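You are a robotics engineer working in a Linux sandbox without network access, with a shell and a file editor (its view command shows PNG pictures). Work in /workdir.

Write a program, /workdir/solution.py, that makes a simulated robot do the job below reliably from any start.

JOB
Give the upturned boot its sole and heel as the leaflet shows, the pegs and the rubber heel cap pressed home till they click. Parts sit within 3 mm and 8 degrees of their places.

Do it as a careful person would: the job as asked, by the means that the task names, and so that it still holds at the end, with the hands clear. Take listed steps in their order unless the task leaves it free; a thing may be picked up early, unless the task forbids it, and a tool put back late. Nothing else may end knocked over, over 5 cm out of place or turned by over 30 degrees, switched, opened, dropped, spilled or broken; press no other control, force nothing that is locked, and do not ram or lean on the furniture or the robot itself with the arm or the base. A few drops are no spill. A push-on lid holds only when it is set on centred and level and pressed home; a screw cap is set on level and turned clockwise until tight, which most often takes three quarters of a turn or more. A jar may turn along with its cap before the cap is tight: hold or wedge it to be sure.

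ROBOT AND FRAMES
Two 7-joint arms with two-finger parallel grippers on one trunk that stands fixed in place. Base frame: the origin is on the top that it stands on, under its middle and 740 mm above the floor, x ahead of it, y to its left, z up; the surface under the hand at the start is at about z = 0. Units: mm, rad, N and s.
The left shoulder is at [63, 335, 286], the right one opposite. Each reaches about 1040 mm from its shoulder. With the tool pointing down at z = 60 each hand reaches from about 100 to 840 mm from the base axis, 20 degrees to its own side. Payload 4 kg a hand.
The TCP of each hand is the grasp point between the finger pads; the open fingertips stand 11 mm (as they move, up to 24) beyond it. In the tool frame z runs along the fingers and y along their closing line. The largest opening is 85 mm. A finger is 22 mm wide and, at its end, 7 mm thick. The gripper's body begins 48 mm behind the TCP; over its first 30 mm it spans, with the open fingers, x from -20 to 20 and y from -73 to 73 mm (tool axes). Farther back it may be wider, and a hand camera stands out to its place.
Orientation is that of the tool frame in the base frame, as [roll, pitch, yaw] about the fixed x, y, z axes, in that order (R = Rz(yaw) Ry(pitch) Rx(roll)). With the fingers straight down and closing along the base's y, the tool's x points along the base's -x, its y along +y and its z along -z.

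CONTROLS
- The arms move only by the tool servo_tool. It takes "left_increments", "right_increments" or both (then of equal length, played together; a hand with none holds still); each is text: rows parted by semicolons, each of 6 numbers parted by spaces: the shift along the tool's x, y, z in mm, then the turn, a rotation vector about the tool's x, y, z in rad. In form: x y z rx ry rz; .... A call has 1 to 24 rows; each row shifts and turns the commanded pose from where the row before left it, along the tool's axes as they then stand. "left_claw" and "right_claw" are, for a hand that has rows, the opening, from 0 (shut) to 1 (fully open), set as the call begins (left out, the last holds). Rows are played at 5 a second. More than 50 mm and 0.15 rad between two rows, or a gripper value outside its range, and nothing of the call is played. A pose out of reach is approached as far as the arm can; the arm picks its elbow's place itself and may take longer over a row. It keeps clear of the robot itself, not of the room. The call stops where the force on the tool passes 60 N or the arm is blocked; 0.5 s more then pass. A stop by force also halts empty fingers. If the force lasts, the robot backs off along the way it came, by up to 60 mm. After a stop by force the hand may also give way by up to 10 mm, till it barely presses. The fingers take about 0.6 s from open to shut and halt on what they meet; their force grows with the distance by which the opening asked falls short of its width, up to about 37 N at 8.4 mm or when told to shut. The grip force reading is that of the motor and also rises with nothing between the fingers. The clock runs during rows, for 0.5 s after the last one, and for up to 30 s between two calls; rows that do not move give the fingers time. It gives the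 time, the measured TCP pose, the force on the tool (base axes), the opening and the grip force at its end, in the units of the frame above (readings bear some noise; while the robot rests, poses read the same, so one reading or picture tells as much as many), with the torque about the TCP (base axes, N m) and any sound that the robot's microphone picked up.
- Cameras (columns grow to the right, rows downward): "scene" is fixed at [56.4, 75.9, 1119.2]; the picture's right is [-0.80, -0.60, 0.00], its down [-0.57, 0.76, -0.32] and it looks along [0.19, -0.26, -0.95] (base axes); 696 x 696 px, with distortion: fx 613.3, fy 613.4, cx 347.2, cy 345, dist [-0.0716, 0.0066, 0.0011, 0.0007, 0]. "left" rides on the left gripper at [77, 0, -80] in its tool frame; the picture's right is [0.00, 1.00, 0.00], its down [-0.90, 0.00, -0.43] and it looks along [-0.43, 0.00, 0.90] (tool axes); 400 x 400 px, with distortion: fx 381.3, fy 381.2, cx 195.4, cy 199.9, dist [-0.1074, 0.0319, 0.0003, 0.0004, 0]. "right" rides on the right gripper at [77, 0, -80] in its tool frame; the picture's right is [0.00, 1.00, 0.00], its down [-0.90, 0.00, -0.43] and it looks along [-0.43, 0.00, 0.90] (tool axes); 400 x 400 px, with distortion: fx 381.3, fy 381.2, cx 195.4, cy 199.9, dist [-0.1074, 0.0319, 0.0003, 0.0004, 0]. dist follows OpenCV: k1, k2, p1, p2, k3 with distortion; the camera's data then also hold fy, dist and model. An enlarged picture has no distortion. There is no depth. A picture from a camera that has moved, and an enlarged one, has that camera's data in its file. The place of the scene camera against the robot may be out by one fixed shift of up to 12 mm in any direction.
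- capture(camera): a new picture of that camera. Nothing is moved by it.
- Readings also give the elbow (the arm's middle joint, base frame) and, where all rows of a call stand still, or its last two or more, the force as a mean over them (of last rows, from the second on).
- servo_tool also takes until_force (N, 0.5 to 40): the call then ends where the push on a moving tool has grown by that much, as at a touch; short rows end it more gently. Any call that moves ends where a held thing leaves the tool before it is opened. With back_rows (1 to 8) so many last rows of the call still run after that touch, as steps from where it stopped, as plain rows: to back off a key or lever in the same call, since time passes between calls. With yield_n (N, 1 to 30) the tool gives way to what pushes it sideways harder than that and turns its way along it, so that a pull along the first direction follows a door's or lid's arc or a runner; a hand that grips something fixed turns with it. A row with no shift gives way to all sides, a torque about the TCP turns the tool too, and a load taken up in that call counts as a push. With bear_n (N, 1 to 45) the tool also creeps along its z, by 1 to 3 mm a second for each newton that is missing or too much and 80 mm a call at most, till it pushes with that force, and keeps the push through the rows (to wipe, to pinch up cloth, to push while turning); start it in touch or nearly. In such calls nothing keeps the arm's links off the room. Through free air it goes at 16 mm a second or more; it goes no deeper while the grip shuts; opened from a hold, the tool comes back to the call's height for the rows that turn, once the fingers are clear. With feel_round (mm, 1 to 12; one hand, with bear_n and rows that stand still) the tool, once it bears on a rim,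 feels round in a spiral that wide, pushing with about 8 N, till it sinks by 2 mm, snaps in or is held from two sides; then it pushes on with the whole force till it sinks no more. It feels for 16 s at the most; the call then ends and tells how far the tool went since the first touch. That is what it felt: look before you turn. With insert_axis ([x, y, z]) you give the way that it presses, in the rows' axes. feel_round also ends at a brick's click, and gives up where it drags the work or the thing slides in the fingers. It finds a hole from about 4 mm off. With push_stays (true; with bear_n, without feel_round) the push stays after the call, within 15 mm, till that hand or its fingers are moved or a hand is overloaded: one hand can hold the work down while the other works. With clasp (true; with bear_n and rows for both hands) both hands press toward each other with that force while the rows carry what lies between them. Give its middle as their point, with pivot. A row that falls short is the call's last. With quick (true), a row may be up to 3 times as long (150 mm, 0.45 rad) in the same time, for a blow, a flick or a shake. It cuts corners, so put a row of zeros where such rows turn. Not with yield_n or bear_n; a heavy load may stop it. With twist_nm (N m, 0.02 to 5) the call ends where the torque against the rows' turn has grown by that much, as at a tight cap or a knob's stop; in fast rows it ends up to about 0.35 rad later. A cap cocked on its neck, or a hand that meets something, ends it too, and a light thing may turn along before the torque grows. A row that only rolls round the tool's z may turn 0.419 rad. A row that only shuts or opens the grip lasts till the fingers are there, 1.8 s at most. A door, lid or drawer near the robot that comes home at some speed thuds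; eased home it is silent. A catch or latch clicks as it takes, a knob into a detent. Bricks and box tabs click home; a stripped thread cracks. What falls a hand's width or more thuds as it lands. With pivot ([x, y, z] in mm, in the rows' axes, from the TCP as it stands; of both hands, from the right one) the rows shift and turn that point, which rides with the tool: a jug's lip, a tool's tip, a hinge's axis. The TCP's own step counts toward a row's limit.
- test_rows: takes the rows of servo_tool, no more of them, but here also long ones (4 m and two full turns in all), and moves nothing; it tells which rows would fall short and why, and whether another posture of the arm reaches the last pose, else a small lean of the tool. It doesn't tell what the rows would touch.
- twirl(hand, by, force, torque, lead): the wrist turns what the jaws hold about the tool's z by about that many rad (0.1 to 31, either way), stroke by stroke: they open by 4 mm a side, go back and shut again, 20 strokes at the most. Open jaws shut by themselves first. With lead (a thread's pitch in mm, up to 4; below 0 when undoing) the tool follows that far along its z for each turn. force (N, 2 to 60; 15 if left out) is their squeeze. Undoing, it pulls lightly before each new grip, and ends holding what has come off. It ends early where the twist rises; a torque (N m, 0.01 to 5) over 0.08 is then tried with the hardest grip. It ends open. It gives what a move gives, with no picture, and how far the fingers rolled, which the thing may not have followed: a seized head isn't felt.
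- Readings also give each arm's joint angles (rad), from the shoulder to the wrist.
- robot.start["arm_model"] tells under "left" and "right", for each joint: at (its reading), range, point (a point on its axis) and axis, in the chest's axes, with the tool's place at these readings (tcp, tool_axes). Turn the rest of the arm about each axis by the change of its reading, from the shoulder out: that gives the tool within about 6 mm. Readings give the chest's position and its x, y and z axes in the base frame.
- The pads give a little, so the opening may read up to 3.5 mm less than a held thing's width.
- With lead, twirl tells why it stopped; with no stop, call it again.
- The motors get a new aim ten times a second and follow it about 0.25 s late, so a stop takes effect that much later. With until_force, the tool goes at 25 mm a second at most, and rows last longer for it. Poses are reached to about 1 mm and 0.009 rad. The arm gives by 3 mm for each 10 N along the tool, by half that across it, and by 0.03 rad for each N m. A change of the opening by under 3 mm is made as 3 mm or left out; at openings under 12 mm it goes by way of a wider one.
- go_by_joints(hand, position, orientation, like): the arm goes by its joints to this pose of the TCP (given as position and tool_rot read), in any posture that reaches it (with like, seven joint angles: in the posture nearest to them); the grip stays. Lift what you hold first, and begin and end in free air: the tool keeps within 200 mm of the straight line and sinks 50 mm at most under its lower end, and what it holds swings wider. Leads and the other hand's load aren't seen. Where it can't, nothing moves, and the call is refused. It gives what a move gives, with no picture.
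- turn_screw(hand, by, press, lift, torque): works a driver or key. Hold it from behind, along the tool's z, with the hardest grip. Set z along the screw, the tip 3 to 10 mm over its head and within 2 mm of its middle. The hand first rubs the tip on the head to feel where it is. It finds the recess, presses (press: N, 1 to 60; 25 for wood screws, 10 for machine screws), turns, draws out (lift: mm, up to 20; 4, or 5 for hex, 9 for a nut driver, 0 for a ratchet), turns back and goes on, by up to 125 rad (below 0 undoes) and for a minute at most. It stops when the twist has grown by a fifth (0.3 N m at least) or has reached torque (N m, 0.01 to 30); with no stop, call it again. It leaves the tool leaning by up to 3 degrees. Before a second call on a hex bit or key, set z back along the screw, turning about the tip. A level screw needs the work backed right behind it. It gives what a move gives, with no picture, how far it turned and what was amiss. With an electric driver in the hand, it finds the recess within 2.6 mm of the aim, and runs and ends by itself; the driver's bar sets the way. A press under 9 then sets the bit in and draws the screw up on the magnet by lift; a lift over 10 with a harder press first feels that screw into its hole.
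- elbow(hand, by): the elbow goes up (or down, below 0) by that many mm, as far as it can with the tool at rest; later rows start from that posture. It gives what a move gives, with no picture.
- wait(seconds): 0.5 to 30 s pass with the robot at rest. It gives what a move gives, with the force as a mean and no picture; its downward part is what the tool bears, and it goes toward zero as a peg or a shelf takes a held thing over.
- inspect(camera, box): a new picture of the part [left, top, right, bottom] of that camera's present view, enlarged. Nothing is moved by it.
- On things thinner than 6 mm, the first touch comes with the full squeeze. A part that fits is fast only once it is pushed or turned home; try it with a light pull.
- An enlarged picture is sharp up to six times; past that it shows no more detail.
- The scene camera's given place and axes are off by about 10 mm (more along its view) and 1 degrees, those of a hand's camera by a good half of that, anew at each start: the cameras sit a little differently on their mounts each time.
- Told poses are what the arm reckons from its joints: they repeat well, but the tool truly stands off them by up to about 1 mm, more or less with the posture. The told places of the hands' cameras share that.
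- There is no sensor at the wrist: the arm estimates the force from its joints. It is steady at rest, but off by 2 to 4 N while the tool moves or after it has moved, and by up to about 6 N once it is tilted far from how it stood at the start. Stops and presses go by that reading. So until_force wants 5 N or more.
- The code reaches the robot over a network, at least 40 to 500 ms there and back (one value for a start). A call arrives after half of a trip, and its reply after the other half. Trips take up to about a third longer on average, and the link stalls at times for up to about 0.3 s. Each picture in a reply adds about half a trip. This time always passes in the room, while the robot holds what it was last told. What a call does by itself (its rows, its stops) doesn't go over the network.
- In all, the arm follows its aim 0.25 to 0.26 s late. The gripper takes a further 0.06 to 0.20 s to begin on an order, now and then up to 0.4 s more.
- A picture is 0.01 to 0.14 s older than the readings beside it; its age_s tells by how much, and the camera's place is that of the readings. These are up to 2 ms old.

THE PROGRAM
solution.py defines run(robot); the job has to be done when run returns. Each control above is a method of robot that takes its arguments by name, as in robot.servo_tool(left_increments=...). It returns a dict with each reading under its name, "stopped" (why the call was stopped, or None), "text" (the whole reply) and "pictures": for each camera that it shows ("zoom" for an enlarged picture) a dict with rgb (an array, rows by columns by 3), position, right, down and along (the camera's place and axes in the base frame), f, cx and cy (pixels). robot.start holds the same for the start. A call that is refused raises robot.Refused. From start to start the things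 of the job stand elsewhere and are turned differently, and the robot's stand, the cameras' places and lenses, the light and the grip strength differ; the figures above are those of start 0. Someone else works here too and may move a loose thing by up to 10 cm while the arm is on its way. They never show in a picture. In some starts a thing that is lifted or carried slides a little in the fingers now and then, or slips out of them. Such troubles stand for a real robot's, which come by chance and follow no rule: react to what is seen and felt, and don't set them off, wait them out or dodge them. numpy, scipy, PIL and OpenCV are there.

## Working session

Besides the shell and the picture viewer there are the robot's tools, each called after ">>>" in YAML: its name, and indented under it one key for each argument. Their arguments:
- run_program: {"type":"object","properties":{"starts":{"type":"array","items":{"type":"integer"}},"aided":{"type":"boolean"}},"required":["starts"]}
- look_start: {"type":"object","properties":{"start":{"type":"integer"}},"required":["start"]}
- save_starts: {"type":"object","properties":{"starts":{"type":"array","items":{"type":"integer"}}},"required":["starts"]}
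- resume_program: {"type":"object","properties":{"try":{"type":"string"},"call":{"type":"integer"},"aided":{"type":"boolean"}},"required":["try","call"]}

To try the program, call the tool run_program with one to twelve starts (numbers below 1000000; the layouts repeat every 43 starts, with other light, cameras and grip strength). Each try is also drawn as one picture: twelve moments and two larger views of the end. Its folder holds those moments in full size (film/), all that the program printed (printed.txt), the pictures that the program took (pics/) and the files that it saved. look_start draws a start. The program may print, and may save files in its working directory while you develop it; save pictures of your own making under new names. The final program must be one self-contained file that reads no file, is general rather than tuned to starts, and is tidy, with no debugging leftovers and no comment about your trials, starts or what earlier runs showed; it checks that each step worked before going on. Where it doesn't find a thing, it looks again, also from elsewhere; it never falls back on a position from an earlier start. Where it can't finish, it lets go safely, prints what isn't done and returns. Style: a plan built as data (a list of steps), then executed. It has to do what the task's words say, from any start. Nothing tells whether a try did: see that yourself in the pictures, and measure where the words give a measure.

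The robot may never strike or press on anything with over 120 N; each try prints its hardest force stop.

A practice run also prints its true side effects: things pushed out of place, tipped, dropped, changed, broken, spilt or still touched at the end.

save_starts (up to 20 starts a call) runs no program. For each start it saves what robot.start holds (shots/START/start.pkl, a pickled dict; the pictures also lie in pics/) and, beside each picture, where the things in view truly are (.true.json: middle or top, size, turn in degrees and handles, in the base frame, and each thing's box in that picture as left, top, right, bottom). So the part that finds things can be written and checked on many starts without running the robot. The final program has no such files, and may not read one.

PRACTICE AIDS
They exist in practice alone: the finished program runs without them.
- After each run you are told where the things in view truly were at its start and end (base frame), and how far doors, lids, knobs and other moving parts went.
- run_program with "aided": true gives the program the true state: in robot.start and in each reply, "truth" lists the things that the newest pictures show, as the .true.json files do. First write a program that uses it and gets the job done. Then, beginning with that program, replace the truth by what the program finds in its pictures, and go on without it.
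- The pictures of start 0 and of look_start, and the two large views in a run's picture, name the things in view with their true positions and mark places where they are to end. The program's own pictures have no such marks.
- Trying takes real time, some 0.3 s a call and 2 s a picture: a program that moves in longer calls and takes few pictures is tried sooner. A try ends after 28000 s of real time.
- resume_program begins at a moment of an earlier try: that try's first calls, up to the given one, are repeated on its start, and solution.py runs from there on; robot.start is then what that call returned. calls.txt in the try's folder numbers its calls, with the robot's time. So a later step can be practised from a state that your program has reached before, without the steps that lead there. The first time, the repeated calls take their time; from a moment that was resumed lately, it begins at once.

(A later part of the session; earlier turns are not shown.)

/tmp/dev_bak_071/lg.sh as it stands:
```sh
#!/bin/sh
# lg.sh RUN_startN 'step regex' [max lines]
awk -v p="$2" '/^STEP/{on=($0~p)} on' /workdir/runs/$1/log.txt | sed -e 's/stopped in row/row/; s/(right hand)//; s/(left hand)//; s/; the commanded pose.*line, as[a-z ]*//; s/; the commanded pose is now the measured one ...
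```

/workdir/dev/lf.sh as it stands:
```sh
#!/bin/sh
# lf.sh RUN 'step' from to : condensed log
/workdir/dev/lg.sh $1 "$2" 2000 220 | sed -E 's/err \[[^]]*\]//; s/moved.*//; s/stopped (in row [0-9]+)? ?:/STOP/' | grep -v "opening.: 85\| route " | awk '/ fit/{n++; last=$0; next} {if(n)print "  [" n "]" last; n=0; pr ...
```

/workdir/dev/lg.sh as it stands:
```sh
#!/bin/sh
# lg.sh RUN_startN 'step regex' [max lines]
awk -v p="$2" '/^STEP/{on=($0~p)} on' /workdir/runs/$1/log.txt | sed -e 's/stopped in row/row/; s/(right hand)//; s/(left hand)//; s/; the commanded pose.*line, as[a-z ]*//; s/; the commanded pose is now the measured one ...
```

```bash
cd /workdir; cat dev/p3_vision.py
```

```text
# ------------------------------------------------------------------------------------------------------------ vision

# A measured pose, its covariance (shift and turn about the shape's middle), the share of the shape's edges that were
# found, and how far they lie off in the last picture.
Fit = namedtuple("Fit", "pose doubt support misfit")
Hint = namedtuple("Hint", "score pose")


def fingertip(width):
    """How far the fingertips stand beyond the TCP at an opening."""
    return np.sqrt(57.15 ** 2 - (width / 2 - 5.3) ** 2) - 32.5


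def camera_pose(data):
    axes = np.c_[data["right"], data["down"], data["along"]]
    return pose(Rotation.from_matrix(axes).as_matrix(), data["position"])


def shades(rgb):
    """log(red / green), log(blue / green) and log(green) of colours."""
    logs = np.log(np.maximum(rgb, 0) + 4)
    return np.stack([logs[..., 0] - logs[..., 1], logs[..., 2] - logs[..., 1], logs[..., 1]], axis=-1)


class Lens:
    """What is learned about one camera: the error of its mount and the hue in which it shows the table."""

    def __init__(self):
        self.error = np.eye(4)
        self.hues = np.empty((0, 2))
        self.table_hue = np.array([-0.2, -0.1])

    def learn_hue(self, picture):
        hues = picture.shades[::6, ::6, :2].reshape(-1, 2)
        self.hues = np.vstack([self.hues, hues[(hues[:, 0] < -0.06) & (hues[:, 1] < 0.04)]])
        if len(self.hues) > 400:
            greenness = -self.hues.sum(1)
            self.table_hue = np.median(self.hues[greenness >= np.percentile(greenness, 70)], axis=0)
            for _ in range(4):
                self.table_hue = self.hues[length(self.hues - self.table_hue) < 0.06].mean(0)


class Picture:
    """One picture with its camera's geometry.

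    tool and width place the fingers, balls stand for an arm in the view, and bodies tells how far points are from
    what else may block it.
    """

    def __init__(self, data, lens, tool, width, balls=np.empty((0, 4)), bodies=None):
        self.lens, self.tool, self.width = lens, tool, width
        self.told = camera_pose(data)
        self.focal = np.array([data["f"], data.get("fy", data["f"])])
        self.centre = np.array([data["cx"], data["cy"]]) - 0.5
        self.distortion = np.array(data.get("dist", np.zeros(5)))
        self.rgb = cv2.GaussianBlur(np.float32(data["rgb"]), (0, 0), 0.6)
        self.shades = shades(cv2.GaussianBlur(self.rgb, (0, 0), 0.8))
        grid = np.stack(np.meshgrid(*[np.linspace(0, len(self.rgb) - 1, 80)] * 2), axis=-1)
        rays, offsets = self.rays(grid), balls[:, :3] - self.camera[:3, 3]
        hidden = self.behind_fingers(self.camera[:3, 3] + 300 * rays)
        hidden |= np.any(rays @ offsets.T > np.sqrt(np.maximum(length(offsets) ** 2 - balls[:, 3] ** 2, 0)), axis=1)
        depth = np.full(len(rays), 0.0 if bodies else 1e4)
        for _ in range(30 if bodies else 0):
            depth += np.clip(bodies(self.camera[:3, 3] + depth[:, None] * rays) + 3, 0, 200)
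        self.clear, self.depth = (cv2.resize(np.float32(image).reshape(80, 80), self.rgb.shape[1::-1])
                                  for image in (~hidden, depth))

    @property
    def camera(self):
        return self.told @ self.lens.error

    def project(self, points):
        """Pixels of points; those far off the view come out as -1."""
        local = apply(inverse(self.camera), points)
        depth = np.maximum(local[..., 2], 1e-3)
        x, y = local[..., 0] / depth, local[..., 1] / depth
        (k1, k2, p1, p2, _), r = self.distortion, x * x + y * y
        gain = 1 + k1 * r + k2 * r * r
        flat = np.stack([x * gain + 2 * p1 * x * y + p2 * (r + 2 * x * x),
                         y * gain + 2 * p2 * x * y + p1 * (r + 2 * y * y)], axis=-1)
        return np.where((r < 1.2)[..., None], flat * self.focal + self.centre, -1).astype(np.float32)

    def behind_fingers(self, points):
        hidden = np.zeros(points.shape[:-1], bool)
        eye = apply(inverse(self.tool), self.camera[:3, 3])
        rays = apply(inverse(self.tool), points) - eye + 1e-6
        half, tip = self.width / 2, fingertip(self.width)
        for side, (deep, low) in product((1, -1), ((9, tip + 0.7), (16, tip - 5), (30, tip - 32))):
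            sides = (np.array([[-12, side * (half - 0.3), -60], [12, side * (half + deep), low]]) - eye) / rays[:, None]
            enter, leave = sides.min(1).max(1), sides.max(1).min(1)
            hidden |= (enter < leave) & (enter < 1)
        return hidden

    def behind_bodies(self, points):
        """Which points of a grid lie low down and behind the boot or the robot's stand."""
        return (self.sample(self.depth, points)[0] < length(points - self.camera[:3, 3]) - 30) & (points[..., 2] < 100)

    def sample(self, image, points):
        """The values of an image of this picture at a grid of points, and which of the points are in the frame."""
        pixels = self.project(points)
        inside = np.all((pixels >= 0) & (pixels <= np.array(image.shape[1::-1]) - 1), axis=-1)
        values = cv2.remap(image, pixels.reshape(len(points), -1, 2), None, cv2.INTER_LINEAR)
        return values.reshape(points.shape[:-1] + image.shape[2:]), inside

    def table(self):
        """Which pixels show the table."""
        return (length(self.shades[..., :2] - self.lens.table_hue) < 0.06) & (self.clear > 0.9)

    def likeness(self, colour):
        """How well each pixel matches a colour, from 0 to 1. A shiny one also counts by standing out from its ground."""
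        misfit = hue_misfit = (length(self.shades[..., :2] - self.lens.table_hue - colour[:2]) / colour.hue_spread) ** 2
        table = self.table()
        if table.mean() > 0.04:
            light = self.shades[..., 2] - np.median(self.shades[..., 2][table])
            misfit = hue_misfit + ((light - colour.light) / colour.light_spread) ** 2
        glare = (self.rgb.min(-1) > 225) & (colour.light > 0.35)
        match = np.maximum(1 / (1 + (misfit / 2) ** 2), 0.8 * glare)
        if colour.shiny:
            change = self.shades - shades(np.float32(cv2.medianBlur(np.uint8(self.rgb), 61)))
            contrast = (length(change[..., :2]) / 0.05) ** 2 + (np.maximum(change[..., 2], 0) / 0.1) ** 2
            match = (match + np.maximum(1 / (1 + (hue_misfit / 3.3) ** 2), glare) * contrast / (1 + contrast)) / 2
        return np.float32(match * self.clear)

    def rays(self, pixels):
        matrix = np.array([[self.focal[0], 0, self.centre[0]], [0, self.focal[1], self.centre[1]], [0, 0, 1]])
        flat = cv2.undistortPoints(np.float64(pixels).reshape(-1, 1, 2), matrix, self.distortion).reshape(-1, 2)
        return unit(np.c_[flat, np.ones(len(flat))]) @ self.camera[:3, :3].T

    def ground(self, mask, height=0.0):
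        """Where the rays of the marked pixels meet a level plane; those that run nearly level are left out."""
        rays, eye = self.rays(np.argwhere(mask)[:, ::-1]) if mask.any() else np.empty((0, 3)), self.camera[:3, 3]
        rays = rays[rays[:, 2] < -0.3]
        return eye + rays * ((height - eye[2]) / rays[:, 2:])

    def trace(self, shape, frame, reach, keep):
        """Looks across each edge of a posed shape for where the shape's own colour ends.

        Gives the edge points and their directions across the view, how far out the edge was found, how far out the
        foot of its wall would show, how distinct it is, and the size of a pixel.
        """
        eye = apply(inverse(frame), self.camera[:3, 3])
        points, tangents, outward, walls = shape.edges(eye)
        across = unit(np.cross(tangents, points - eye))
        across *= np.sign(np.sum(across * outward, axis=1))[:, None]
        foot = np.maximum(-walls * across[:, 2], 0)
        pixel = length(shape.middle - eye) / self.focal[0]
        step = max(pixel / 2, reach / 16)
        offsets = np.arange(-reach - 7 * step, reach + foot.max() + 7 * step, step)
        lines = points[:, None] + offsets[:, None] * across[:, None]
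        strips = lines[:, :, None] + np.linspace(-1, 1, 5)[:, None] * max(pixel, 0.6) * tangents[:, None, None]
        colours, inside = self.sample(self.rgb, apply(frame, strips))
        profile = colours.mean(2)

        def in_view(spots):
            places = apply(frame, spots)
            return keep(spots) & ~self.behind_fingers(places) & ~self.behind_bodies(places[:, None])[:, 0]

        own, shown = self.sample(self.rgb, apply(frame, shape.inner)[:, None])
        shown = shown[:, 0] & in_view(shape.inner)
        seen = inside.all((1, 2)) & in_view(points) & in_view(points + (0.4 + pixel) * across) & (shown.sum() > 3)
        if not seen.any():
            return np.empty((0, 10))
        change = np.log(profile + 10) - np.log(np.median(own[shown, 0], axis=0) + 10)
        light = change.mean(-1, keepdims=True)
        change = (change - light) / 0.11 + light / shape.shading
        rise = length(gaussian_filter1d(change, 2.0, axis=1, order=1, mode="nearest"))
        rise = rise / np.hypot(1, rise / 0.25) / (1 + np.sum(np.roll(change, 5, axis=1) ** 2, axis=-1))
        astray = offsets - np.clip(offsets, 0, foot[:, None])
        peak = (rise * np.exp(-(astray / (reach + step)) ** 2))[:, 5:-7].argmax(1) + 5
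        rows = np.arange(len(points))
        distinct = np.clip(rise[rows, peak] / 0.04, 0, 1)
        slope = length(gaussian_filter1d(profile, 2.0, axis=1, order=1, mode="nearest"))
        for _ in range(4):
            peak = peak - 1 + slope[rows[:, None], peak[:, None] + [-1, 0, 1]].argmax(1)
        before, top, after = slope[rows[:, None], peak[:, None] + [-1, 0, 1]].T
        found = offsets[peak] + step * np.clip((after - before) / np.maximum(4 * top - 2 * (before + after), 1e-6), -1, 1)
        return np.c_[points, across, found, foot, distinct, np.full(len(points), pixel)][seen]


def everywhere(points):
    return np.ones(points.shape[:-1], bool)


def doubt(x, y, z, roll, pitch, yaw):
    return np.diag(np.square([x, y, z, roll, pitch, yaw]))


def doubt_at(frame, spread):
    """A covariance of shift and turn as it shows in another frame of the same rigid body."""
    rotation, position = frame[:3, :3].T, frame[:3, 3]
    change = np.block([[rotation, rotation @ np.cross(position, np.eye(3))], [np.zeros((3, 3)), rotation]])
    return change @ spread @ change.T


def fit(shape, pictures, guess, guess_doubt, reach=4.0, keep=everywhere):
    """The pose near a guess that lays a shape's edges on those in some pictures. keep picks the points that can show.

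    The last picture counts as exact. The others may be shifted against it by what an arm errs, and the shape may show
    a little fatter or thinner than it is. The support is that of the picture which agrees least.
    """
    about, frame, earlier = move(*shape.middle), guess, pictures[:-1]
    slack = [0.12] + [0.4 if picture.lens is pictures[-1].lens else 1.5 for picture in earlier for _ in range(3)]
    prior = block_diag(np.linalg.inv(guess_doubt), np.diag(1 / np.square(slack)))
    step = np.zeros(len(prior))
    for round_ in range(9):
        span = max(reach * 0.68 ** round_, max(slack) + 0.4)
        traces = [picture.trace(shape, frame, span, keep) for picture in pictures]
        if min(map(len, traces)) < 6:
            return Fit(guess, guess_doubt, 0.0, np.inf)
        edges, source = np.vstack(traces), np.repeat(np.arange(len(traces)), [len(trace) for trace in traces])
        points, across, (found, foot, distinct, pixel) = edges[:, :3], edges[:, 3:6], edges[:, 6:].T
        slopes = np.column_stack([across, np.cross(points - shape.middle, across), np.ones(len(edges))]
                                 + [across * (source == index)[:, None] for index in range(len(earlier))])
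        noise = 0.08 + 0.25 * pixel
        trust = np.minimum(1, 30 / np.bincount(source)[source]) * distinct / noise ** 2
        drift = np.r_[gap(guess @ about, frame @ about), np.zeros(len(slack))]
        step[:6] = 0
        for scale in span * np.array([0.8, 0.5, 0.3, 0.3]):
            miss = found - slopes @ step
            miss -= np.clip(miss, 0, foot) if round_ < 2 else foot * (miss > foot / 2)
            weights = trust / (1 + (miss / np.maximum(scale, 1.5 * noise)) ** 2) ** 2
            firmness = slopes.T @ (weights[:, None] * slopes) + prior
            step += np.linalg.solve(firmness, slopes.T @ (weights * miss) - prior @ (drift + step))
        frame = frame @ about @ nudge(step[:6]) @ inverse(about)
    agrees = (np.abs(miss) < 3 * noise) & (distinct > 0.5)
    return Fit(frame, np.linalg.inv(firmness)[:6, :6], np.min(np.bincount(source, agrees) / np.bincount(source)),
               np.minimum(np.abs(miss), 0.4)[source == len(earlier)].mean())


def relief(picture, frame, half_length, half_width):
    """How uneven the brightness is across a strip round the origin of a frame."""
    across = np.linspace(-1, 1, 60)
    strip = [[(x, y * half_width, 0) for x in np.linspace(-half_length, half_length, 30)] for y in across]
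    profile = picture.sample(picture.shades, apply(frame, strip))[0][..., 2].mean(1)
    return np.std(profile - np.polyval(np.polyfit(across, profile, 2), across))


def open_hole(picture, frame):
    """Whether a picture shows an empty peg hole at the origin of a frame."""
    circle = np.array([(np.cos(angle), np.sin(angle), 0) for angle in np.arange(12) * np.pi / 6])
    inside, around = np.median(picture.sample(picture.shades, apply(frame, [1.2 * circle, 7 * circle]))[0][..., 2], axis=1)
    return inside < around - 0.8


def spot(shape, picture, height, near=None, radius=0.0, count=3):
    """The best places for a level shape whose top is at a height, by colour: anywhere in the picture, or near a point."""
    cell = max(0.8, shape.size / 100)
    margin = shape.size / 2 + 12
    likeness = picture.likeness(shape.colour)
    if near is None:
        extent = picture.ground(cv2.blur(likeness, (3, 3)) > 0.4, height)[:, :2]
        if len(extent) < 8:
            return []
        low, high = np.maximum(extent.min(0), -700) - margin, np.minimum(extent.max(0), 850) + margin
    else:
        low, high = near[:2] - radius - margin, near[:2] + radius + margin
    if np.any(high - low < 2 * margin):
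        return []
    x, y = np.meshgrid(np.arange(low[0], high[0] + cell, cell), np.arange(low[1], high[1] + cell, cell))
    plane = np.stack([x, y, np.full_like(x, height)], axis=-1)
    view, inside = picture.sample(likeness, plane)
    view *= inside & ~picture.behind_bodies(plane)
    half = int(margin / cell)
    best, best_yaw = -1.0, 0.0
    for yaw in np.arange(0, 360, 6) * DEGREE:
        score = cv2.matchTemplate(view, stencil(shape, yaw, cell, half), cv2.TM_CCORR)
        best, best_yaw = np.maximum(score, best), np.where(score > best, yaw, best_yaw)
    hints = []
    for _ in range(count):
        _, score, _, (column, row) = cv2.minMaxLoc(best)
        place = move(*plane[row + half, column + half], yaw=best_yaw[row, column]) @ move(*-shape.middle)
        hints.append(Hint(score, place))
        cv2.circle(best, (column, row), int(0.5 * shape.size / cell), -1, -1)
    return [hint for hint in hints if hint.score > 0.15]


def stencil(shape, yaw, cell, half):
    """Weights that add up the likeness inside a turned shape and take off that around it and in its holes."""
    def filled(loops):
        mask = np.zeros((2 * half + 1, 2 * half + 1), np.uint8)
        for loop in loops:
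            corners = (loop - shape.middle[:2]) @ turn(yaw * UP)[:2, :2].T / cell + half
            cv2.fillPoly(mask, [np.int32(np.round(corners * 16))], 1, shift=4)
        return mask > 0

    body, holes = filled([shape.outline]), filled(shape.holes)
    outside = cv2.distanceTransform(np.uint8(~body), cv2.DIST_L2, 3) * cell
    ring, body = (outside > 2) & (outside < 9), body & ~holes
    return np.float32(body / body.sum() - 1.6 * ring / ring.sum() - 0.12 * holes / max(holes.sum(), 1))
```

```bash
cd /workdir; cat dev/p4_motion.py
```

```text
# -------------------------------------------------------------------------------------------------------------- room

CLUTTER = 42.0          # nothing loose on the table stands higher
LEAFLET_WIDTH, LEAFLET_DEPTH, LEAFLET_HEIGHT = 420.0, 193.0, 265.0
PAPER = Colour(0.23, 0.08, 0.7, 0.09, 0.3)


class Room:
    """The obstacles: the robot's own stand, the boot, the leaflet, and walls wherever no table top has been seen."""

    def __init__(self, shoulders):
        self.shoulders = shoulders
        self.boot = self.leaflet = self.walls = None
        self.pegs = []
        self.table = np.array([shoulder[:2] + offset for shoulder in shoulders for offset in ([90, 90], [0, 110])] * 9)
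        self.paper_edge = np.empty((0, 2))
        self.space = None

    def note(self, picture):
        """Takes in where a picture shows bare table, and where white paper borders on it."""
        table = np.uint8(picture.table())
        if table.mean() > 0.04:
            sparse = np.zeros(table.shape, bool)
            sparse[::5, ::5] = True
            bare = cv2.erode(table, np.ones((5, 5))) > 0
            border = (cv2.dilate(np.uint8(bare), np.ones((15, 15))) > 0) & (picture.likeness(PAPER) > 0.5)
            self.table = np.vstack([self.table, picture.ground(bare & sparse)[:, :2]])
            self.paper_edge = np.vstack([self.paper_edge, picture.ground(border)[:, :2]])
        cells = np.uint8(np.histogram2d(*self.table.T, [np.arange(-900, 901, 10)] * 2)[0] > 0)
        self.space = 10 * cv2.distanceTransform(cv2.morphologyEx(cells, cv2.MORPH_CLOSE, np.ones((3, 3))), cv2.DIST_L2, 3)
        if self.boot is not None:
            ahead = heading(self.boot) + np.pi / 2
            angles = ahead + np.arange(-20, 115, 5) * DEGREE
            normals = np.c_[np.cos(angles), np.sin(angles)]
            self.leaflet = self.find_leaflet(ahead) or self.leaflet
            offsets = np.sort(self.table @ normals.T, axis=0)[-8]
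            if self.leaflet is not None:
                frame, right, left = self.leaflet
                back = apply(frame, (LEAFLET_DEPTH - 20, (right + left) / 2, 0))
                offsets = np.maximum(offsets, normals @ back[:2])
            self.walls = normals, offsets

    def find_leaflet(self, ahead):
        """The frame of the leaflet's lower edge, which is the first long white edge behind the boot, and its ends."""
        lines = []
        for yaw in ahead + np.arange(-25, 26) * DEGREE:
            frame = move(*self.boot[:2, 3], yaw=yaw)
            depth, side = ((self.paper_edge - frame[:2, 3]) @ frame[:2, :2]).T
            cells = np.histogram2d(depth, side, [np.arange(100, 480, 4), np.arange(-700, 500, 10)])[0] > 0
            runs = (cells[1:] | cells[:-1]).sum(1)
            lines += [(104 + 4 * index, run, frame) for index, run in enumerate(runs) if run >= 13]
        if not lines:
            return None
        nearest = min(line[0] for line in lines)
        depth, _, frame = max((line for line in lines if line[0] < nearest + 110), key=lambda line: line[1])
        frame = frame @ move(x=depth)
        depth, side = ((self.paper_edge - frame[:2, 3]) @ frame[:2, :2]).T
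        first, middle, last = np.percentile(side[np.abs(depth) < 5], [3, 50, 97])
        depth, side = ((self.table - frame[:2, 3]) @ frame[:2, :2]).T
        beside = side[(depth > 25) & (depth < 70)]
        right = max(beside[beside < middle].max(initial=-np.inf), min(last - LEAFLET_WIDTH, first) - 10)
        left = min(beside[beside > middle].min(initial=np.inf), max(first + LEAFLET_WIDTH, last) + 10)
        return frame, right, left

    def free_space(self, points):
        """How far the bare table reaches round the places under some points."""
        cells = np.clip((points[..., :2] + 900) // 10, 0, len(self.space) - 1).astype(int)
        return self.space[cells[..., 0], cells[..., 1]]

    def bears(self, points, overhang):
        """Whether a loose thing can lie where these points are: on the table, a board or, with some overhang, the boot."""
        middle, lowest = points.mean(0), points[:, 2].min()
        if lowest < CLUTTER:
            table = cv2.convexHull(np.float32(self.table))
            return self.body_distance(middle[None])[0] > -10 and cv2.pointPolygonTest(table, tuple(middle[:2]), True) > -25
        over_boot = cv2.pointPolygonTest(np.float32(BOOT.outline), tuple(apply(inverse(self.boot), middle)[:2]), True)
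        return over_boot > -overhang and lowest < SEAT_HEIGHT + PEG_TOP + 12

    def boot_distance(self, points):
        if self.boot is None:
            return points[:, 2] - 200
        local = apply(inverse(self.boot), points)
        distances = [box_distance(local, (-25, -55, -150), (144, 55, -131)),
                     box_distance(local, (-17, -32, -150), (80, 32, -1)),
                     box_distance(local, (60, -34, -45), (174, 35, 4))]
        distances += [rod_distance(local, (*hole, 0), (*hole, PEG_TOP - 2)) - PEG_RADIUS for hole in self.pegs]
        return np.min(distances, axis=0)

    def leaflet_distance(self, points):
        if self.leaflet is None:
            return points[:, 2] - LEAFLET_HEIGHT - 10
        frame, right, left = self.leaflet
        x, y, z = apply(inverse(frame), points).T
        face = (z * LEAFLET_DEPTH - x * LEAFLET_HEIGHT) / np.hypot(LEAFLET_DEPTH, LEAFLET_HEIGHT)
        return np.max([face, z - LEAFLET_HEIGHT, right - y, y - left], axis=0) - 10

    def body_distance(self, points):
        """How far points are from the boot and from the robot's own stand."""
        distances = [rod_distance(points, (0, 0, 0), (0, 0, 70)) - 55,
                     box_distance(points, (-120, -42, 80), (62, 42, 135)),
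                     rod_distance(points, (0, 0, 100), (-60, 0, 1100)) - 40]
        distances += [rod_distance(points, shoulder * [1, 1, 0], shoulder) - 76 for shoulder in self.shoulders]
        return np.min(distances + [self.boot_distance(points)] * (self.boot is not None), axis=0)

    def distance(self, points):
        """How far points are from the nearest obstacle."""
        distances = [self.body_distance(points), self.boot_distance(points), self.leaflet_distance(points)]
        if self.walls is not None:
            normals, offsets = self.walls
            distances.append((offsets - points[:, :2] @ normals.T).min(1))
        return np.min(distances, axis=0)


# -------------------------------------------------------------------------------------------------------------- arms

FULL_OPENING = 85.0
CRUISE = 270.0          # height of the TCP on longer ways
Stop = namedtuple("Stop", "tool angles")


class Trouble(Exception):
    """Something did not go as meant; the step in hand has to start over."""


class Refusal(Trouble):
    """The robot did not move."""


class Linkage:
    """The joints of one arm."""

    def __init__(self, model, chest):
        self.zero, (self.low, self.high) = np.array(model["at"]), np.array(model["range"]).T
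        self.points, self.axes = np.array(model["point"]) + chest, unit(model["axis"])
        self.tool = pose(Rotation.from_matrix(np.transpose(model["tool_axes"])).as_matrix(), model["tcp"] + chest)
        self.shoulder = np.r_[self.points[0, :2], self.points[1, 2]]

    def forward(self, angles):
        """The tool's pose, and a point on and the axis of each joint."""
        rotation, shift = np.eye(3), np.zeros(3)
        points, axes = np.empty((7, 3)), np.empty((7, 3))
        for i in range(7):
            points[i], axes[i] = rotation @ self.points[i] + shift, rotation @ self.axes[i]
            rotation = turn(axes[i] * (angles[i] - self.zero[i])) @ rotation
            shift = points[i] - rotation @ self.points[i]
        return pose(rotation, shift) @ self.tool, points, axes

    def solve(self, target):
        """Joint angles that reach a pose with the elbow up and some room left in every joint, or None."""
        wrist = target[:3, 3] - 360 * target[:3, 2] - self.shoulder
        angles = np.array([np.sign(self.axes[0, 2]) * np.arctan2(wrist[1], wrist[0]), 0.6, 0, 1.7, 0, 0.84, 0])
        tool, _, axes = self.forward(angles)
        angles[6] = np.arctan2(np.cross(tool[:3, 0], target[:3, 0]) @ axes[6], tool[:3, 0] @ target[:3, 0])
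        spare = np.array([0.1, 0.1, 0.1, 0.06, 0.1, 0.08, 0.2])
        low, high, pull = self.low + spare, self.high - spare, np.array([0, 0, 1e-3, 0, 3e-4, 0, 0])
        low[3] = 0.25
        for _ in range(40):
            angles = np.clip(angles, low, high)
            tool, points, axes = self.forward(angles)
            error = np.r_[(target[:3, 3] - tool[:3, 3]) / 300, cv2.Rodrigues(target[:3, :3] @ tool[:3, :3].T)[0][:, 0]]
            slopes = np.c_[np.cross(axes, tool[:3, 3] - points) / 300, axes].T
            stiffness, drive = slopes.T @ slopes + np.diag(pull + 2e-4), slopes.T @ error - pull * angles
            step = np.linalg.solve(stiffness, drive)
            free = ~((angles <= low) & (step < 0) | (angles >= high) & (step > 0))
            step[:] = 0
            step[free] = np.linalg.solve(stiffness[np.ix_(free, free)], drive[free])
            if np.abs(step).max() < 1e-3:
                break
            angles = angles + step * min(1, 0.4 / np.abs(step).max())
        return np.clip(angles, low, high) if length(error) < 0.006 else None


def hand_balls(width):
    """Balls (x, y, z, radius) that fill a hand at an opening: the ends of its pads, its fingers, then its body."""
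    half, tip = width / 2, fingertip(width)
    balls = [(x, side * (half + 4), tip - 4, 4) for x in (-7, 0, 7) for side in (1, -1)]
    for side in (1, -1):
        balls += [(x, side * (half + 7), tip - back, 7) for x in (-5, 5) for back in (13, 24)]
        balls += [(0, side * (half + 13), tip - 40, 17), (0, side * (32 + half / 2), -62, 21)]
    balls += [(0, 0, -72, 26), (0, 0, -112, 42), (0, 0, -160, 44), (0, 0, -210, 45), (0, 0, -260, 48)]
    balls += [(83, 0, -95, 24), (52, 0, -110, 20), (58, 25, -153, 27), (58, -25, -153, 27), (-42, 0, -97, 27)]
    return np.array(balls, float)


PAD_BALLS, FINGER_BALLS = 6, 18
NO_BALLS = np.empty((0, 4))


def placed(frame, balls):
    return np.c_[apply(frame, balls[:, :3]), balls[:, 3]]


class Arm:
    """One arm with its hand and camera."""

    def __init__(self, robot, name):
        self.robot, self.name, self.lens = robot, name, Lens()
        self.linkage = Linkage(robot.start["arm_model"][name], np.array(robot.start["chest position"]))
        self.room = self.other = None
        self.read(robot.start)
        self.aim = self.tool
        self.clicked = False            # whether something was heard to snap in, and not to pop out again
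        self.load = NO_BALLS            # balls that fill what the hand carries
        self.barred = []                # joint angles that the arm has failed to reach
        self.chance = np.random.default_rng(0)
        self.first_view = Picture(robot.start["pictures"][name], self.lens, self.tool, self.width)
        self.told_mount = inverse(self.tool) @ self.first_view.told        # it differs a little from picture to picture

    def read(self, reply):
        def reading(key):
            return np.array(reply[f"{self.name}_{key}"])

        self.tool = pose(Rotation.from_euler("xyz", reading("tool_rot")).as_matrix(), reading("position"))
        self.angles, self.width, self.grip_force = reading("joint angles"), float(reading("width")), reading("grip_force")

    @property
    def mount(self):
        return self.told_mount @ self.lens.error

    def balls(self, angles, width, tool=None, loaded=True):
        """Balls that fill the hand, its load and the arm."""
        reckoned, joints, _ = self.linkage.forward(angles)
        links = np.vstack([np.linspace(joints[1], joints[3], 8)[3:], np.linspace(joints[3], joints[5], 7)[1:],
                           [(2 * joints[5] + joints[6]) / 3]])
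        hand = placed(reckoned if tool is None else tool, np.vstack([hand_balls(width), self.load[:len(self.load) * loaded]]))
        return np.vstack([hand, np.c_[links, np.full(len(links), 56)]])

    def gaps(self, balls, floor=CLUTTER, alone=False):
        """The gaps between each ball and the room, a level floor and, unless alone, the other arm."""
        gaps = [self.room.distance(balls[:, :3]), balls[:, 2] - floor]
        if not alone:
            other = self.other.balls(self.other.angles, self.other.width)
            gaps.append((length(balls[:, None, :3] - other[:, :3]) - other[:, 3] - 20).min(1))
        return gaps - balls[:, 3]

    def solve(self, target):
        angles = self.linkage.solve(target)
        return None if angles is None or any(np.abs(angles - other).max() < 0.15 for other in self.barred) else angles

    def posture(self, target, margin=12):
        """Joint angles for a pose in free air, or None."""
        angles = self.solve(target)
        width = self.width if len(self.load) else FULL_OPENING
        return angles if angles is not None and self.gaps(self.balls(angles, width)).min() > margin else None

    def way_clear(self, start, end, least):
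        """Whether the arm keeps some gaps while its joints go straight from one posture to another."""
        postures = np.linspace(start, end, int(np.abs(end - start)[:6].sum() / 0.06 + abs(end - start)[6] / 0.2) + 3)
        way = np.array([self.linkage.forward(angles)[0][:3, 3] for angles in postures])
        if rod_distance(way, way[0], way[-1] + 1e-3).max() > 180 or way[:, 2].min() < min(way[[0, -1], 2]) - 40:
            return False
        return abs(end[0] - start[0]) < 1.7 and all(np.all(self.gaps(self.balls(angles, self.width)) > least)
                                                    for offset in (2, 0, 1, 3) for angles in postures[offset::4])

    def route(self, target):
        """Stops by which the arm gets to a target without touching anything, or None.

        Ways grow from both ends, first straight up and then at random, until two of them can be joined.
        """
        ends = Stop(self.aim, self.angles), Stop(target, self.solve(target))
        if ends[1].angles is None:
            return None
        least = np.minimum(np.minimum(*[self.gaps(self.balls(end.angles, self.width)) for end in ends]) - 3, 10)
        if self.way_clear(self.angles, ends[1].angles, least):
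            return ends[1:]
        trees, chance = [[[end]] for end in ends], self.chance
        for trial in range(160):
            own, others = trees[trial % 2], trees[1 - trial % 2]
            way = own[chance.integers(len(own)) * (trial > 5)]
            if trial < 6:
                tool = raised(way[-1].tool, max(CRUISE + 80 * (trial // 2 - 1) - way[-1].tool[2, 3], 30))
            else:
                tool = way[-1].tool @ nudge(gap(way[-1].tool, others[0][0].tool) * chance.uniform(-0.1, 0.4))
                tool = move(*chance.normal(20 * UP, 60)) @ tool @ move(yaw=chance.normal(0, 0.5))
            stop = Stop(tool, self.solve(tool))
            if stop.angles is not None and self.way_clear(way[-1].angles, stop.angles, least):
                own.append(way + [stop])
                for other in sorted(others, key=lambda other: (len(other) > 1) * length(other[-1].angles - stop.angles))[:3]:
                    if self.way_clear(stop.angles, other[-1].angles, least):
                        return (own[-1] + other[::-1])[::1 - 2 * (trial % 2)][1:]
        return None

    def call(self, control, **arguments):
        try:
            reply = getattr(self.robot, control)(**arguments)
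        except self.robot.Refused as refusal:
            raise Refusal(f"the {self.name} arm refused a move: {refusal}") from None
        self.read(reply)
        heard = str(reply.get("heard"))
        self.clicked = "snap" in heard or self.clicked and "pop" not in heard
        return reply

    def swing(self, stop):
        """Goes to a stop by the joints. Tells whether the robot agreed to."""
        try:
            reply = self.call("go_by_joints", hand=self.name, position=stop.tool[:3, 3].tolist(),
                              orientation=roll_pitch_yaw(stop.tool).tolist(), like=stop.angles.tolist())
        except Refusal:
            return False
        self.aim = self.tool if reply["stopped"] else stop.tool
        if reply["stopped"]:
            raise Trouble(f"the {self.name} arm was stopped on its way: {reply['stopped']}")
        return True

    def reach(self, target):
        """Goes to a pose round the obstacles. Tells whether a way was found.

        A swing that is refused is made in short ones, or else in straight moves.
        """
        route = self.route(target)
        for stop in route or ():
            if not self.swing(stop):
                self.barred.append(stop.angles)
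                postures = np.linspace(self.angles, stop.angles, int(np.abs(stop.angles - self.angles).max() / 0.4) + 2)
                for hop in [Stop(self.linkage.forward(angles)[0], angles) for angles in postures[1:-1]] + [stop]:
                    if not self.swing(hop):
                        self.glide(hop.tool)
                    if np.abs(self.angles - hop.angles).max() > 0.4:
                        raise Trouble(f"the {self.name} arm took another posture than was planned")
                self.barred.pop()
        return route is not None

    def travel(self, target):
        if not any(self.reach(target) for _ in range(5)):
            raise Trouble(f"the {self.name} arm has no free way")

    def line(self, target, step=15.0, rest=0, opening=None, **options):
        """Moves the tool straight to a pose, then rests for some rows. Gives the reply."""
        start, way = self.aim, gap(self.aim, target)
        count = int(np.ceil(max(min(length(way[:3]) / step, 24 - rest), length(way[3:]) / 0.1) - 1e-6))
        poses = [start @ nudge(way * i / count) for i in range(count)] + [target] * (1 + max(rest, count == 0))
        rows = [" ".join(f"{value:.5f}" for value in gap(*pair)) for pair in zip(poses, poses[1:])]
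        options[f"{self.name}_increments"] = ";".join(rows)
        if opening is not None:
            options[f"{self.name}_claw"] = min(opening / FULL_OPENING, 1.0)
        reply = self.call("servo_tool", **options)
        self.aim = self.tool if reply["stopped"] else target
        if "now lies on" in str(reply["stopped"]) and count:
            self.aim = start @ nudge(way * (gap(start, self.tool)[:3] @ way[:3]) / (way[:3] @ way[:3]))
        return reply

    def glide(self, target, step=15.0, **options):
        """A straight move that must meet nothing. Where it ends off its target, the rest is made up once."""
        for tolerance in (2, 5):
            reply = self.line(target, step, **options)
            if reply["stopped"]:
                raise Trouble(f"the {self.name} hand was stopped on its way: {reply['stopped']}")
            if length(gap(self.tool, target)[:3]) < tolerance:
                return
            self.aim = self.tool
        self.barred.append(self.angles)
        raise Trouble(f"the {self.name} hand did not get where it was sent")

    def open(self, width):
        return self.line(self.aim, opening=width, rest=4)

    def look(self, points=None):
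        """A picture by the hand's camera: the whole view, or enlarged round some points."""
        data = None
        if points is not None:
            edge, local = len(self.first_view.rgb), apply(inverse(self.tool @ self.mount), points)
            pixels = np.clip(local[:, :2] / np.maximum(local[:, 2:], 1) * self.first_view.focal + self.first_view.centre, 0, edge)
            side = int(max(np.ptp(pixels, axis=0).max() + 16, edge / 6))
            if side < 0.85 * edge:
                corner = np.clip((pixels.min(0) + pixels.max(0) - side) / 2, 0, edge - side).astype(int)
                data = self.robot.inspect(camera=self.name, box=np.r_[corner, corner + side].tolist())["pictures"]["zoom"]
        data = data or self.robot.capture(camera=self.name)["pictures"][self.name]
        self.told_mount = inverse(self.tool) @ camera_pose(data)
        screens = self.other.balls(self.other.angles, self.other.width), self.room.body_distance
        return Picture(data, self.lens, self.tool, self.width, *screens)

    def viewpoint(self, point, distance, yaw, pitch):
        """The tool's pose from which the camera looks at a point."""
        rotation = downward(yaw, pitch)[:3, :3]
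        return pose(rotation, point - rotation @ apply(self.mount, distance * UP))

    def sees(self, tool, point):
        eye = (tool @ self.mount)[:3, 3]
        return self.room.distance(np.linspace(point, eye, 20)[3:]).min() > -5

    def view(self, point, distance, pitches=(20, 0, 40, -20, 55), unlike=UP):
        """Takes the camera to the handiest place from which it has a point in view, and not along a given line of
        sight. Tells whether there is one."""
        choices = []
        for (rank, pitch), yaw in product(enumerate(pitches), heading(self.aim) + np.arange(12) * np.pi / 6):
            tool = self.viewpoint(point, distance, yaw, pitch * DEGREE)
            new = (tool @ self.mount)[:3, 2] @ unlike < np.cos(28 * DEGREE)
            angles = self.posture(tool) if new and self.sees(tool, point) else None
            if angles is not None:
                choices.append((np.abs(angles - self.angles).max() + 0.3 * abs(angles[6]) + 1.5 * rank, tool))
        for _, tool in sorted(choices, key=first)[:6]:
            if self.reach(tool):
                if self.width < FULL_OPENING - 5:
                    self.open(FULL_OPENING)
                return True
        return False
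```

```bash
cd /workdir; dev/lf.sh 096_start205 'peg' 1 150
```

```text
STEP peg 1 call 31
 r reach t107 #32 [ 183.4 -126.9 192.2] w85.2/0 F[ 1. 1. -1.] 
 [2] fit13 PEG_BLOCK p[17] (169.19 -126.94 -0.36 | 0.32 -0.78 136.45) sup 0.99 
 grip left (-0.00 -0.00 38.60 | 180.00 0.00 165.00) pitch 0 cost 0.0 side 1 cpu 1.3
 r reach t137 #39 [ 60.1 -730.1 400. ] w85.2/0 F[-1. 0. -1.] 
 l reach t140 #40 [141.4 -99.8 87.8] w85.2/0 F[1. 0. 0.] 
 l line t142 #41 [141.4 -99.8 87.8] w14.7/0 F[ 0. 1. -0.] o15.0 
 [1] fit14 PEG p[18] (140.64 -98.95 4.20 | -0.29 -0.64 136.45) sup 1.00 
 l line t144 #43 [140.9 -99.7 66.8] w14.7/0 F[-1. 1. 2.] u15 
 l line t146 #44 [140.8 -99.4 42.8] w14.7/0 F[-0. 2. 1.] u8 
 l line t148 #45 [140.8 -99.4 42.8] w5.7/22 F[-0. 2. 1.] o0.0 
 l line t150 #46 [140.8 -99.4 87.8] w5.7/23 F[-2. -0. -2.] 
 [1] fit15 PEG p[19] (141.24 -98.97 49.57 | -0.66 -0.73 136.48) sup 1.00 
 l reach t156 #50 [ 71.7 77.5 200.8] w5.7/23 F[ 0. -2. -0.] 
 [1] fit16 PEG p[20] (73.03 77.87 162.68 | -0.14 -0.02 135.42) sup 1.00 
 l line t158 #52 [ 71.4 77.2 183.9] w5.7/22 F[-0. 1. 0.] u10 
 l line t160 #53 [ 71.4 77.2 173.9] w5.7/22 F[1. 1. 2.] u8 row 7 : FORCE
 l line t160 #54 [ 72.8 77.2 183.9] w5.7/22 F[-0. 0. -2.] u20 
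 l line t162 #55 [ 72.8 77.2 173.9] w5.7/22 F[-1. -0. 2.] u8 row 6 : FORCE
 l line t163 #56 [ 70. 77.2 183.9] w5.7/22 F[ 0. -0. -1.] u20 
 l line t165 #57 [ 70. 77.2 173.9] w5.7/22 F[3. 1. 2.] u8 row 7 : FORCE
 depth 2.3
>>> peg 1: probe [-1.4 0. ]
 l line t166 #58 [ 69.9 80.1 163.9] w5.7/22 F[ 2. 2. 13.] {'quick': 1.0} 
 l line t167 #59 [ 69.8 81.4 159.9] w5.7/22 F[ 3. 2. 21.] {'quick': 1.0} 
 l line t169 #60 [ 70. 77.2 167.3] w5.7/23 F[2. 4. 4.] 
 l line t172 #61 [ 70. 77.2 167.3] w14.7/0 F[1. 1. 2.] o15.0 
 l line t173 #62 [ 70. 77.2 212.3] w14.7/0 F[ 1. 2. -0.] 
>>> peg 1: press
 l reach t182 #64 [105. 82.2 198.3] w14.7/0 F[ 0. -1. -2.] 
 [14] fit30 PEG p[21] (72.92 79.89 134.56 | 6.31 -1.14 -44.72) sup 1.00 
 l reach t188 #67 [ 72.2 77.5 238.5] w85.2/0 F[ 2. 1. -2.] 
 l line t190 #68 [ 72.2 77.5 207.5] w0.0/18 F[0. 1. 2.] o0.0 
 l line t193 #69 [ 72.2 77.5 192.5] w0.0/18 F[-1. 1. 1.] u20 
 l line t194 #70 [ 72.1 78. 190.1] w0.0/19 F[-1. 1. 1.] u20 
 l line t195 #71 [ 72.1 78.1 187.7] w0.0/18 F[-1. 1. 2.] u20 
 l line t196 #72 [ 72.1 78. 185.3] w0.0/18 F[-1. 2. 1.] u20 
 l line t197 #73 [ 72.1 78.1 182.9] w0.0/18 F[0. 1. 2.] u20 
 l line t199 #74 [ 72.2 77.8 180.5] w0.0/18 F[1. 1. 2.] u20 
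 l line t200 #75 [ 72.1 77.9 178.1] w0.0/18 F[0. 1. 2.] u20 
 l line t202 #76 [ 72.2 77.5 238.5] w0.0/18 F[ 1. 0. -2.] 
>>> peg 1: attempt returned False
>>> peg 1: press
 l reach t204 #77 [104.3 72. 198.2] w0.0/18 F[-2. 1. 0.] 
 l reach t208 #80 [ 99.7 73.6 256.7] w85.2/0 F[ 0. 1. -3.] 
 l reach t211 #82 [ 190. -118.4 178.2] w85.2/0 F[0. 2. 1.] 
 [2] fit32 PEG_BLOCK p[25] (169.37 -126.11 -0.58 | 0.28 -1.04 136.47) sup 0.99 
 grip left (-0.00 -0.00 38.60 | 180.00 0.00 180.00) pitch 0 cost 0.0 side 1 cpu 3.3
 l reach t221 #85 [ 170.8 -126.9 87. ] w85.2/0 F[-0. 1. 0.] 
 l line t223 #86 [ 170.8 -126.9 87. ] w15.3/0 F[-0. 1. 0.] o15.0 
 [1] fit33 PEG p[26] (169.43 -125.98 3.47 | -0.05 -1.02 136.47) sup 1.00 
 l line t224 #88 [ 170.2 -126.8 66.1] w15.3/0 F[0. 0. 1.] u15 
 l line t227 #89 [ 169.9 -126.5 42.1] w15.3/0 F[1. 1. 1.] u8 
 l line t228 #90 [ 169.9 -126.5 42.1] w6.0/22 F[1. 1. 1.] o0.0 
 l line t230 #91 [ 169.9 -126.5 87.1] w6.0/22 F[-1. 0. -0.] 
 [1] fit34 PEG p[27] (170.01 -125.53 48.81 | -0.47 -1.03 136.47) sup 1.00 
 l reach t238 #95 [ 72.1 77.2 201.4] w6.0/22 F[0. 1. 1.] 
 [1] fit35 PEG p[28] (72.51 77.27 162.90 | 0.16 0.18 120.39) sup 1.00 
 l line t239 #97 [ 71.7 77.3 184.1] w6.0/22 F[0. 2. 2.] u10 
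 l line t242 #98 [ 71.7 77.3 174.1] w6.0/22 F[0. 1. 3.] u8 row 7 : FORCE
 depth 2.7
 l line t243 #99 [ 71.6 80.3 164.1] w5.7/22 F[-0. -0. 10.] {'quick': 1.0} 
 l line t244 #100 [ 71.5 81.6 160.1] w5.7/23 F[-2. -2. 18.] {'quick': 1.0} 
 l line t246 #101 [ 71.7 77.3 167.3] w5.7/22 F[-2. 3. 2.] 
 l line t247 #102 [ 71.7 77.3 167.3] w14.7/0 F[0. 1. 2.] o15.0 
 l line t248 #103 [ 71.7 77.3 212.3] w14.7/0 F[ 0. -0. -3.] 
>>> peg 1: press
 l reach t259 #105 [105.4 81.9 198.2] w14.7/0 F[ 0. 1. -0.] 
 [14] fit49 PEG p[29] (72.84 77.80 134.71 | 2.24 -4.12 -44.39) sup 0.53 
 l reach t263 #108 [ 72.2 77.5 238.5] w84.9/0 F[ 1. 1. -2.] 
 l line t265 #109 [ 72.2 77.5 207.5] w0.0/14 F[1. 1. 0.] o0.0 
 l line t266 #110 [ 69.2 78.4 203. ] w0.0/14 F[ 1. -0. 0.] 
 l line t268 #111 [ 69.2 78.4 196. ] w0.0/14 F[0. 1. 1.] 
 l line t269 #112 [ 72.2 77.5 196.5] w0.0/13 F[-1. 1. -1.] 
 l line t271 #113 [ 72.2 77.5 192.5] w0.0/15 F[0. 2. 6.] u20 
 l line t272 #114 [ 72.1 78.9 190.1] w0.0/14 F[-0. 1. 7.] u20 heard: snap
 l line t274 #115 [ 72.2 77.5 238.5] w0.0/14 F[ 1. 0. -3.] 
STEP peg 2 call 115
 l reach t278 #117 [ 190.1 -117.8 178.5] w0.0/14 F[1. 1. 2.] 
 [2] fit51 PEG_BLOCK p[31] (170.16 -125.56 -0.59 | 0.35 -0.96 136.44) sup 0.98 
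 grip left (-0.00 -0.00 38.60 | 180.00 0.00 150.00) pitch 0 cost 0.0 side 1 cpu 1.7
 l reach t289 #121 [ 200.6 -153.7 86.3] w85.2/0 F[ 0. -0. 0.] 
 l line t291 #122 [ 200.6 -153.7 86.3] w14.7/0 F[ 0. -1. 0.] o15.0 
 [1] fit52 PEG p[32] (198.50 -152.96 2.93 | -0.31 -0.49 136.44) sup 1.00 
 l line t293 #124 [ 198.7 -153.6 65.5] w14.7/0 F[1. 0. 0.] u15 
 l line t295 #125 [ 198.6 -153.3 41.5] w14.7/0 F[0. 0. 2.] u8 
 l line t297 #126 [ 198.6 -153.3 41.5] w6.0/22 F[0. 0. 1.] o0.0 
 l line t299 #127 [ 198.6 -153.3 86.5] w6.0/22 F[-1. 1. -3.] 
 [1] fit53 PEG p[33] (199.09 -152.11 47.52 | -0.60 -0.42 136.42) sup 1.00 
 l reach t306 #130 [ 89.4 94. 202.1] w6.0/22 F[ 1. -1. -0.] 
 [3] fit56 PEG p[34] (89.45 94.53 162.97 | -0.04 -0.13 -149.72) sup 0.83 
 l line t307 #132 [ 88.4 94.3 185.1] w6.0/23 F[-1. 1. 3.] u10 
 l line t309 #133 [ 88.4 94.3 175.1] w6.0/22 F[ 0. 1. 10.] u8 
 depth 3.2
 l line t310 #134 [ 88. 97.2 165.1] w6.0/22 F[-0. -2. 12.] {'quick': 1.0} 
 l line t311 #135 [ 87.9 98.5 161.1] w6.0/22 F[ 1. 0. 26.] {'quick': 1.0} 
 l line t314 #136 [ 88.4 94.3 171.9] w6.0/22 F[-0. 1. 3.] 
 l line t315 #137 [ 88.4 94.3 171.9] w14.7/0 F[0. 2. 3.] o15.0 heard: thud
 l line t316 #138 [ 88.4 94.3 216.9] w14.7/0 F[ 0. 1. -3.] 
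>>> peg 2: press
 l reach t319 #139 [ 57. 107.7 198.3] w14.7/0 F[1. 1. 0.] 
 [14] fit70 PEG p[35] (86.68 94.71 134.78 | -4.46 5.21 -44.82) sup 0.69 
 l reach t325 #142 [ 89. 94.5 238.5] w84.9/0 F[-1. 2. -1.] 
 l line t327 #143 [ 89. 94.5 207.5] w0.0/19 F[ 1. -1. 2.] o0.0 
 l line t329 #144 [ 94.1 107.3 200.5] w0.0/19 F[-1. -1. 0.] 
 l line t330 #145 [ 94.1 107.3 193.5] w0.0/19 F[-1. -0. 0.] 
 l line t333 #146 [ 89. 94.5 194. ] w0.0/20 F[ 1. 3. -1.] 
 l line t334 #147 [ 89. 94.5 192.5] w0.0/20 F[ 2. 2. -1.] u20 
 l line t336 #148 [ 89. 95. 190.1] w0.0/19 F[ 1. 1. -2.] u20 
 l line t337 #149 [ 89. 94.9 187.7] w0.0/19 F[ 0. 1. -1.] u20 
 l line t338 #150 [ 89. 95. 185.3] w0.0/19 F[-0. 2. -0.] u20 
 l line t339 #151 [ 88.9 95.2 182.9] w0.0/20 F[-0. 1. 0.] u20 
 l line t340 #152 [ 89. 95. 180.5] w0.0/19 F[-0. 2. 1.] u20 
 l line t342 #153 [ 89. 94.8 178.1] w0.0/20 F[-1. 2. 1.] u20 
 l line t344 #154 [ 89. 94.5 238.5] w0.0/19 F[-0. 1. -1.] 
>>> peg 2: attempt returned False
>>> peg 2: press
 l reach t348 #155 [ 57.1 106.9 197.8] w0.0/19 F[ 1. 1. -0.] 
 [14] fit84 PEG p[36] (88.81 95.06 134.64 | -0.75 3.46 -44.72) sup 0.33 
 l reach t354 #158 [ 89. 94.5 238.5] w84.9/0 F[-0. 1. -1.] 
 l line t356 #159 [ 89. 94.5 207.5] w0.0/20 F[-0. 1. 0.] o0.0 
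 l line t357 #160 [ 90. 91. 202.8] w0.0/20 F[-1. 2. 0.] 
 l line t359 #161 [ 90. 91. 195.8] w0.0/20 F[-1. 1. 0.] 
 l line t360 #162 [ 89. 94.5 196.3] w0.0/20 F[ 0. 0. -0.] 
 l line t361 #163 [ 89. 94.5 192.5] w0.0/19 F[-0. 0. 0.] u20 
 l line t363 #164 [ 88.9 95.2 190.1] w0.0/19 F[-1. 0. 1.] u20 
 l line t364 #165 [ 88.9 95.3 187.7] w0.0/19 F[0. 0. 1.] u20 
 l line t365 #166 [ 88.9 95.3 185.3] w0.0/19 F[-0. 0. 1.] u20 
 l line t366 #167 [ 88.9 95.3 182.9] w0.0/20 F[-1. -0. 1.] u20 
 l line t367 #168 [ 88.9 95.2 180.5] w0.0/20 F[-0. -0. 1.] u20 
 l line t368 #169 [ 89. 95.1 178.1] w0.0/19 F[-0. -1. 1.] u20 
 l line t371 #170 [ 89. 94.5 238.5] w0.0/19 F[ 0. 0. -1.] 
 l reach t381 #171 [117.1 99.5 256.7] w0.0/20 F[ 0. -0. -2.] 
 [3] fit87 PEG p[37] (128.26 9.54 140.59 | 0.04 0.08 60.00) sup 0.18 
 l reach t386 #174 [ 186.8 -111. 178.7] w85.2/0 F[-0. 1. -1.] 
 [2] fit89 PEG_BLOCK p[39] (170.25 -125.60 -0.62 | 0.27 -0.98 136.51) sup 0.99 
 l reach t392 #178 [267. 26.9 116.4] w85.2/0 F[ 1. -1. 0.] 
 l reach t395 #180 [195.3 94.3 116.8] w85.2/0 F[ 0. -2. -2.] 
 r reach t406 #184 [ 368.4 -123.8 130.3] w85.2/0 F[ 1. 0. -1.] 
 l reach t408 #186 [242.5 219.5 116.9] w85.2/0 F[-1. -1. -1.] 
 [2] fit91 PEG p[44] (195.93 236.13 -0.85 | 167.24 89.99 -124.68) sup 1.00 
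 grip right (-21.64 0.00 5.31 | 0.00 -80.00 180.00) pitch 10 cost 0.0 side 1 cpu 0.8
 r reach t406 #188 [195. 233.1 70.5] w85.2/0 F[ 1. 0. -1.] 
 r reach t406 #188 [195. 233.1 70.5] w85.2/0 F[ 1. 0. -1.] 
 r reach t406 #188 [195. 233.1 70.5] w85.2/0 F[ 1. 0. -1.] 
 r reach t406 #188 [195. 233.1 70.5] w85.2/0 F[ 1. 0. -1.] 
 r reach t406 #188 [195. 233.1 70.5] w85.2/0 F[ 1. 0. -1.] 
>>> peg 2: the right arm has no free way
>>> peg 2: press
 r reach t425 #190 [102.6 71. 211.9] w85.2/0 F[ 2. 0. -1.] 
```

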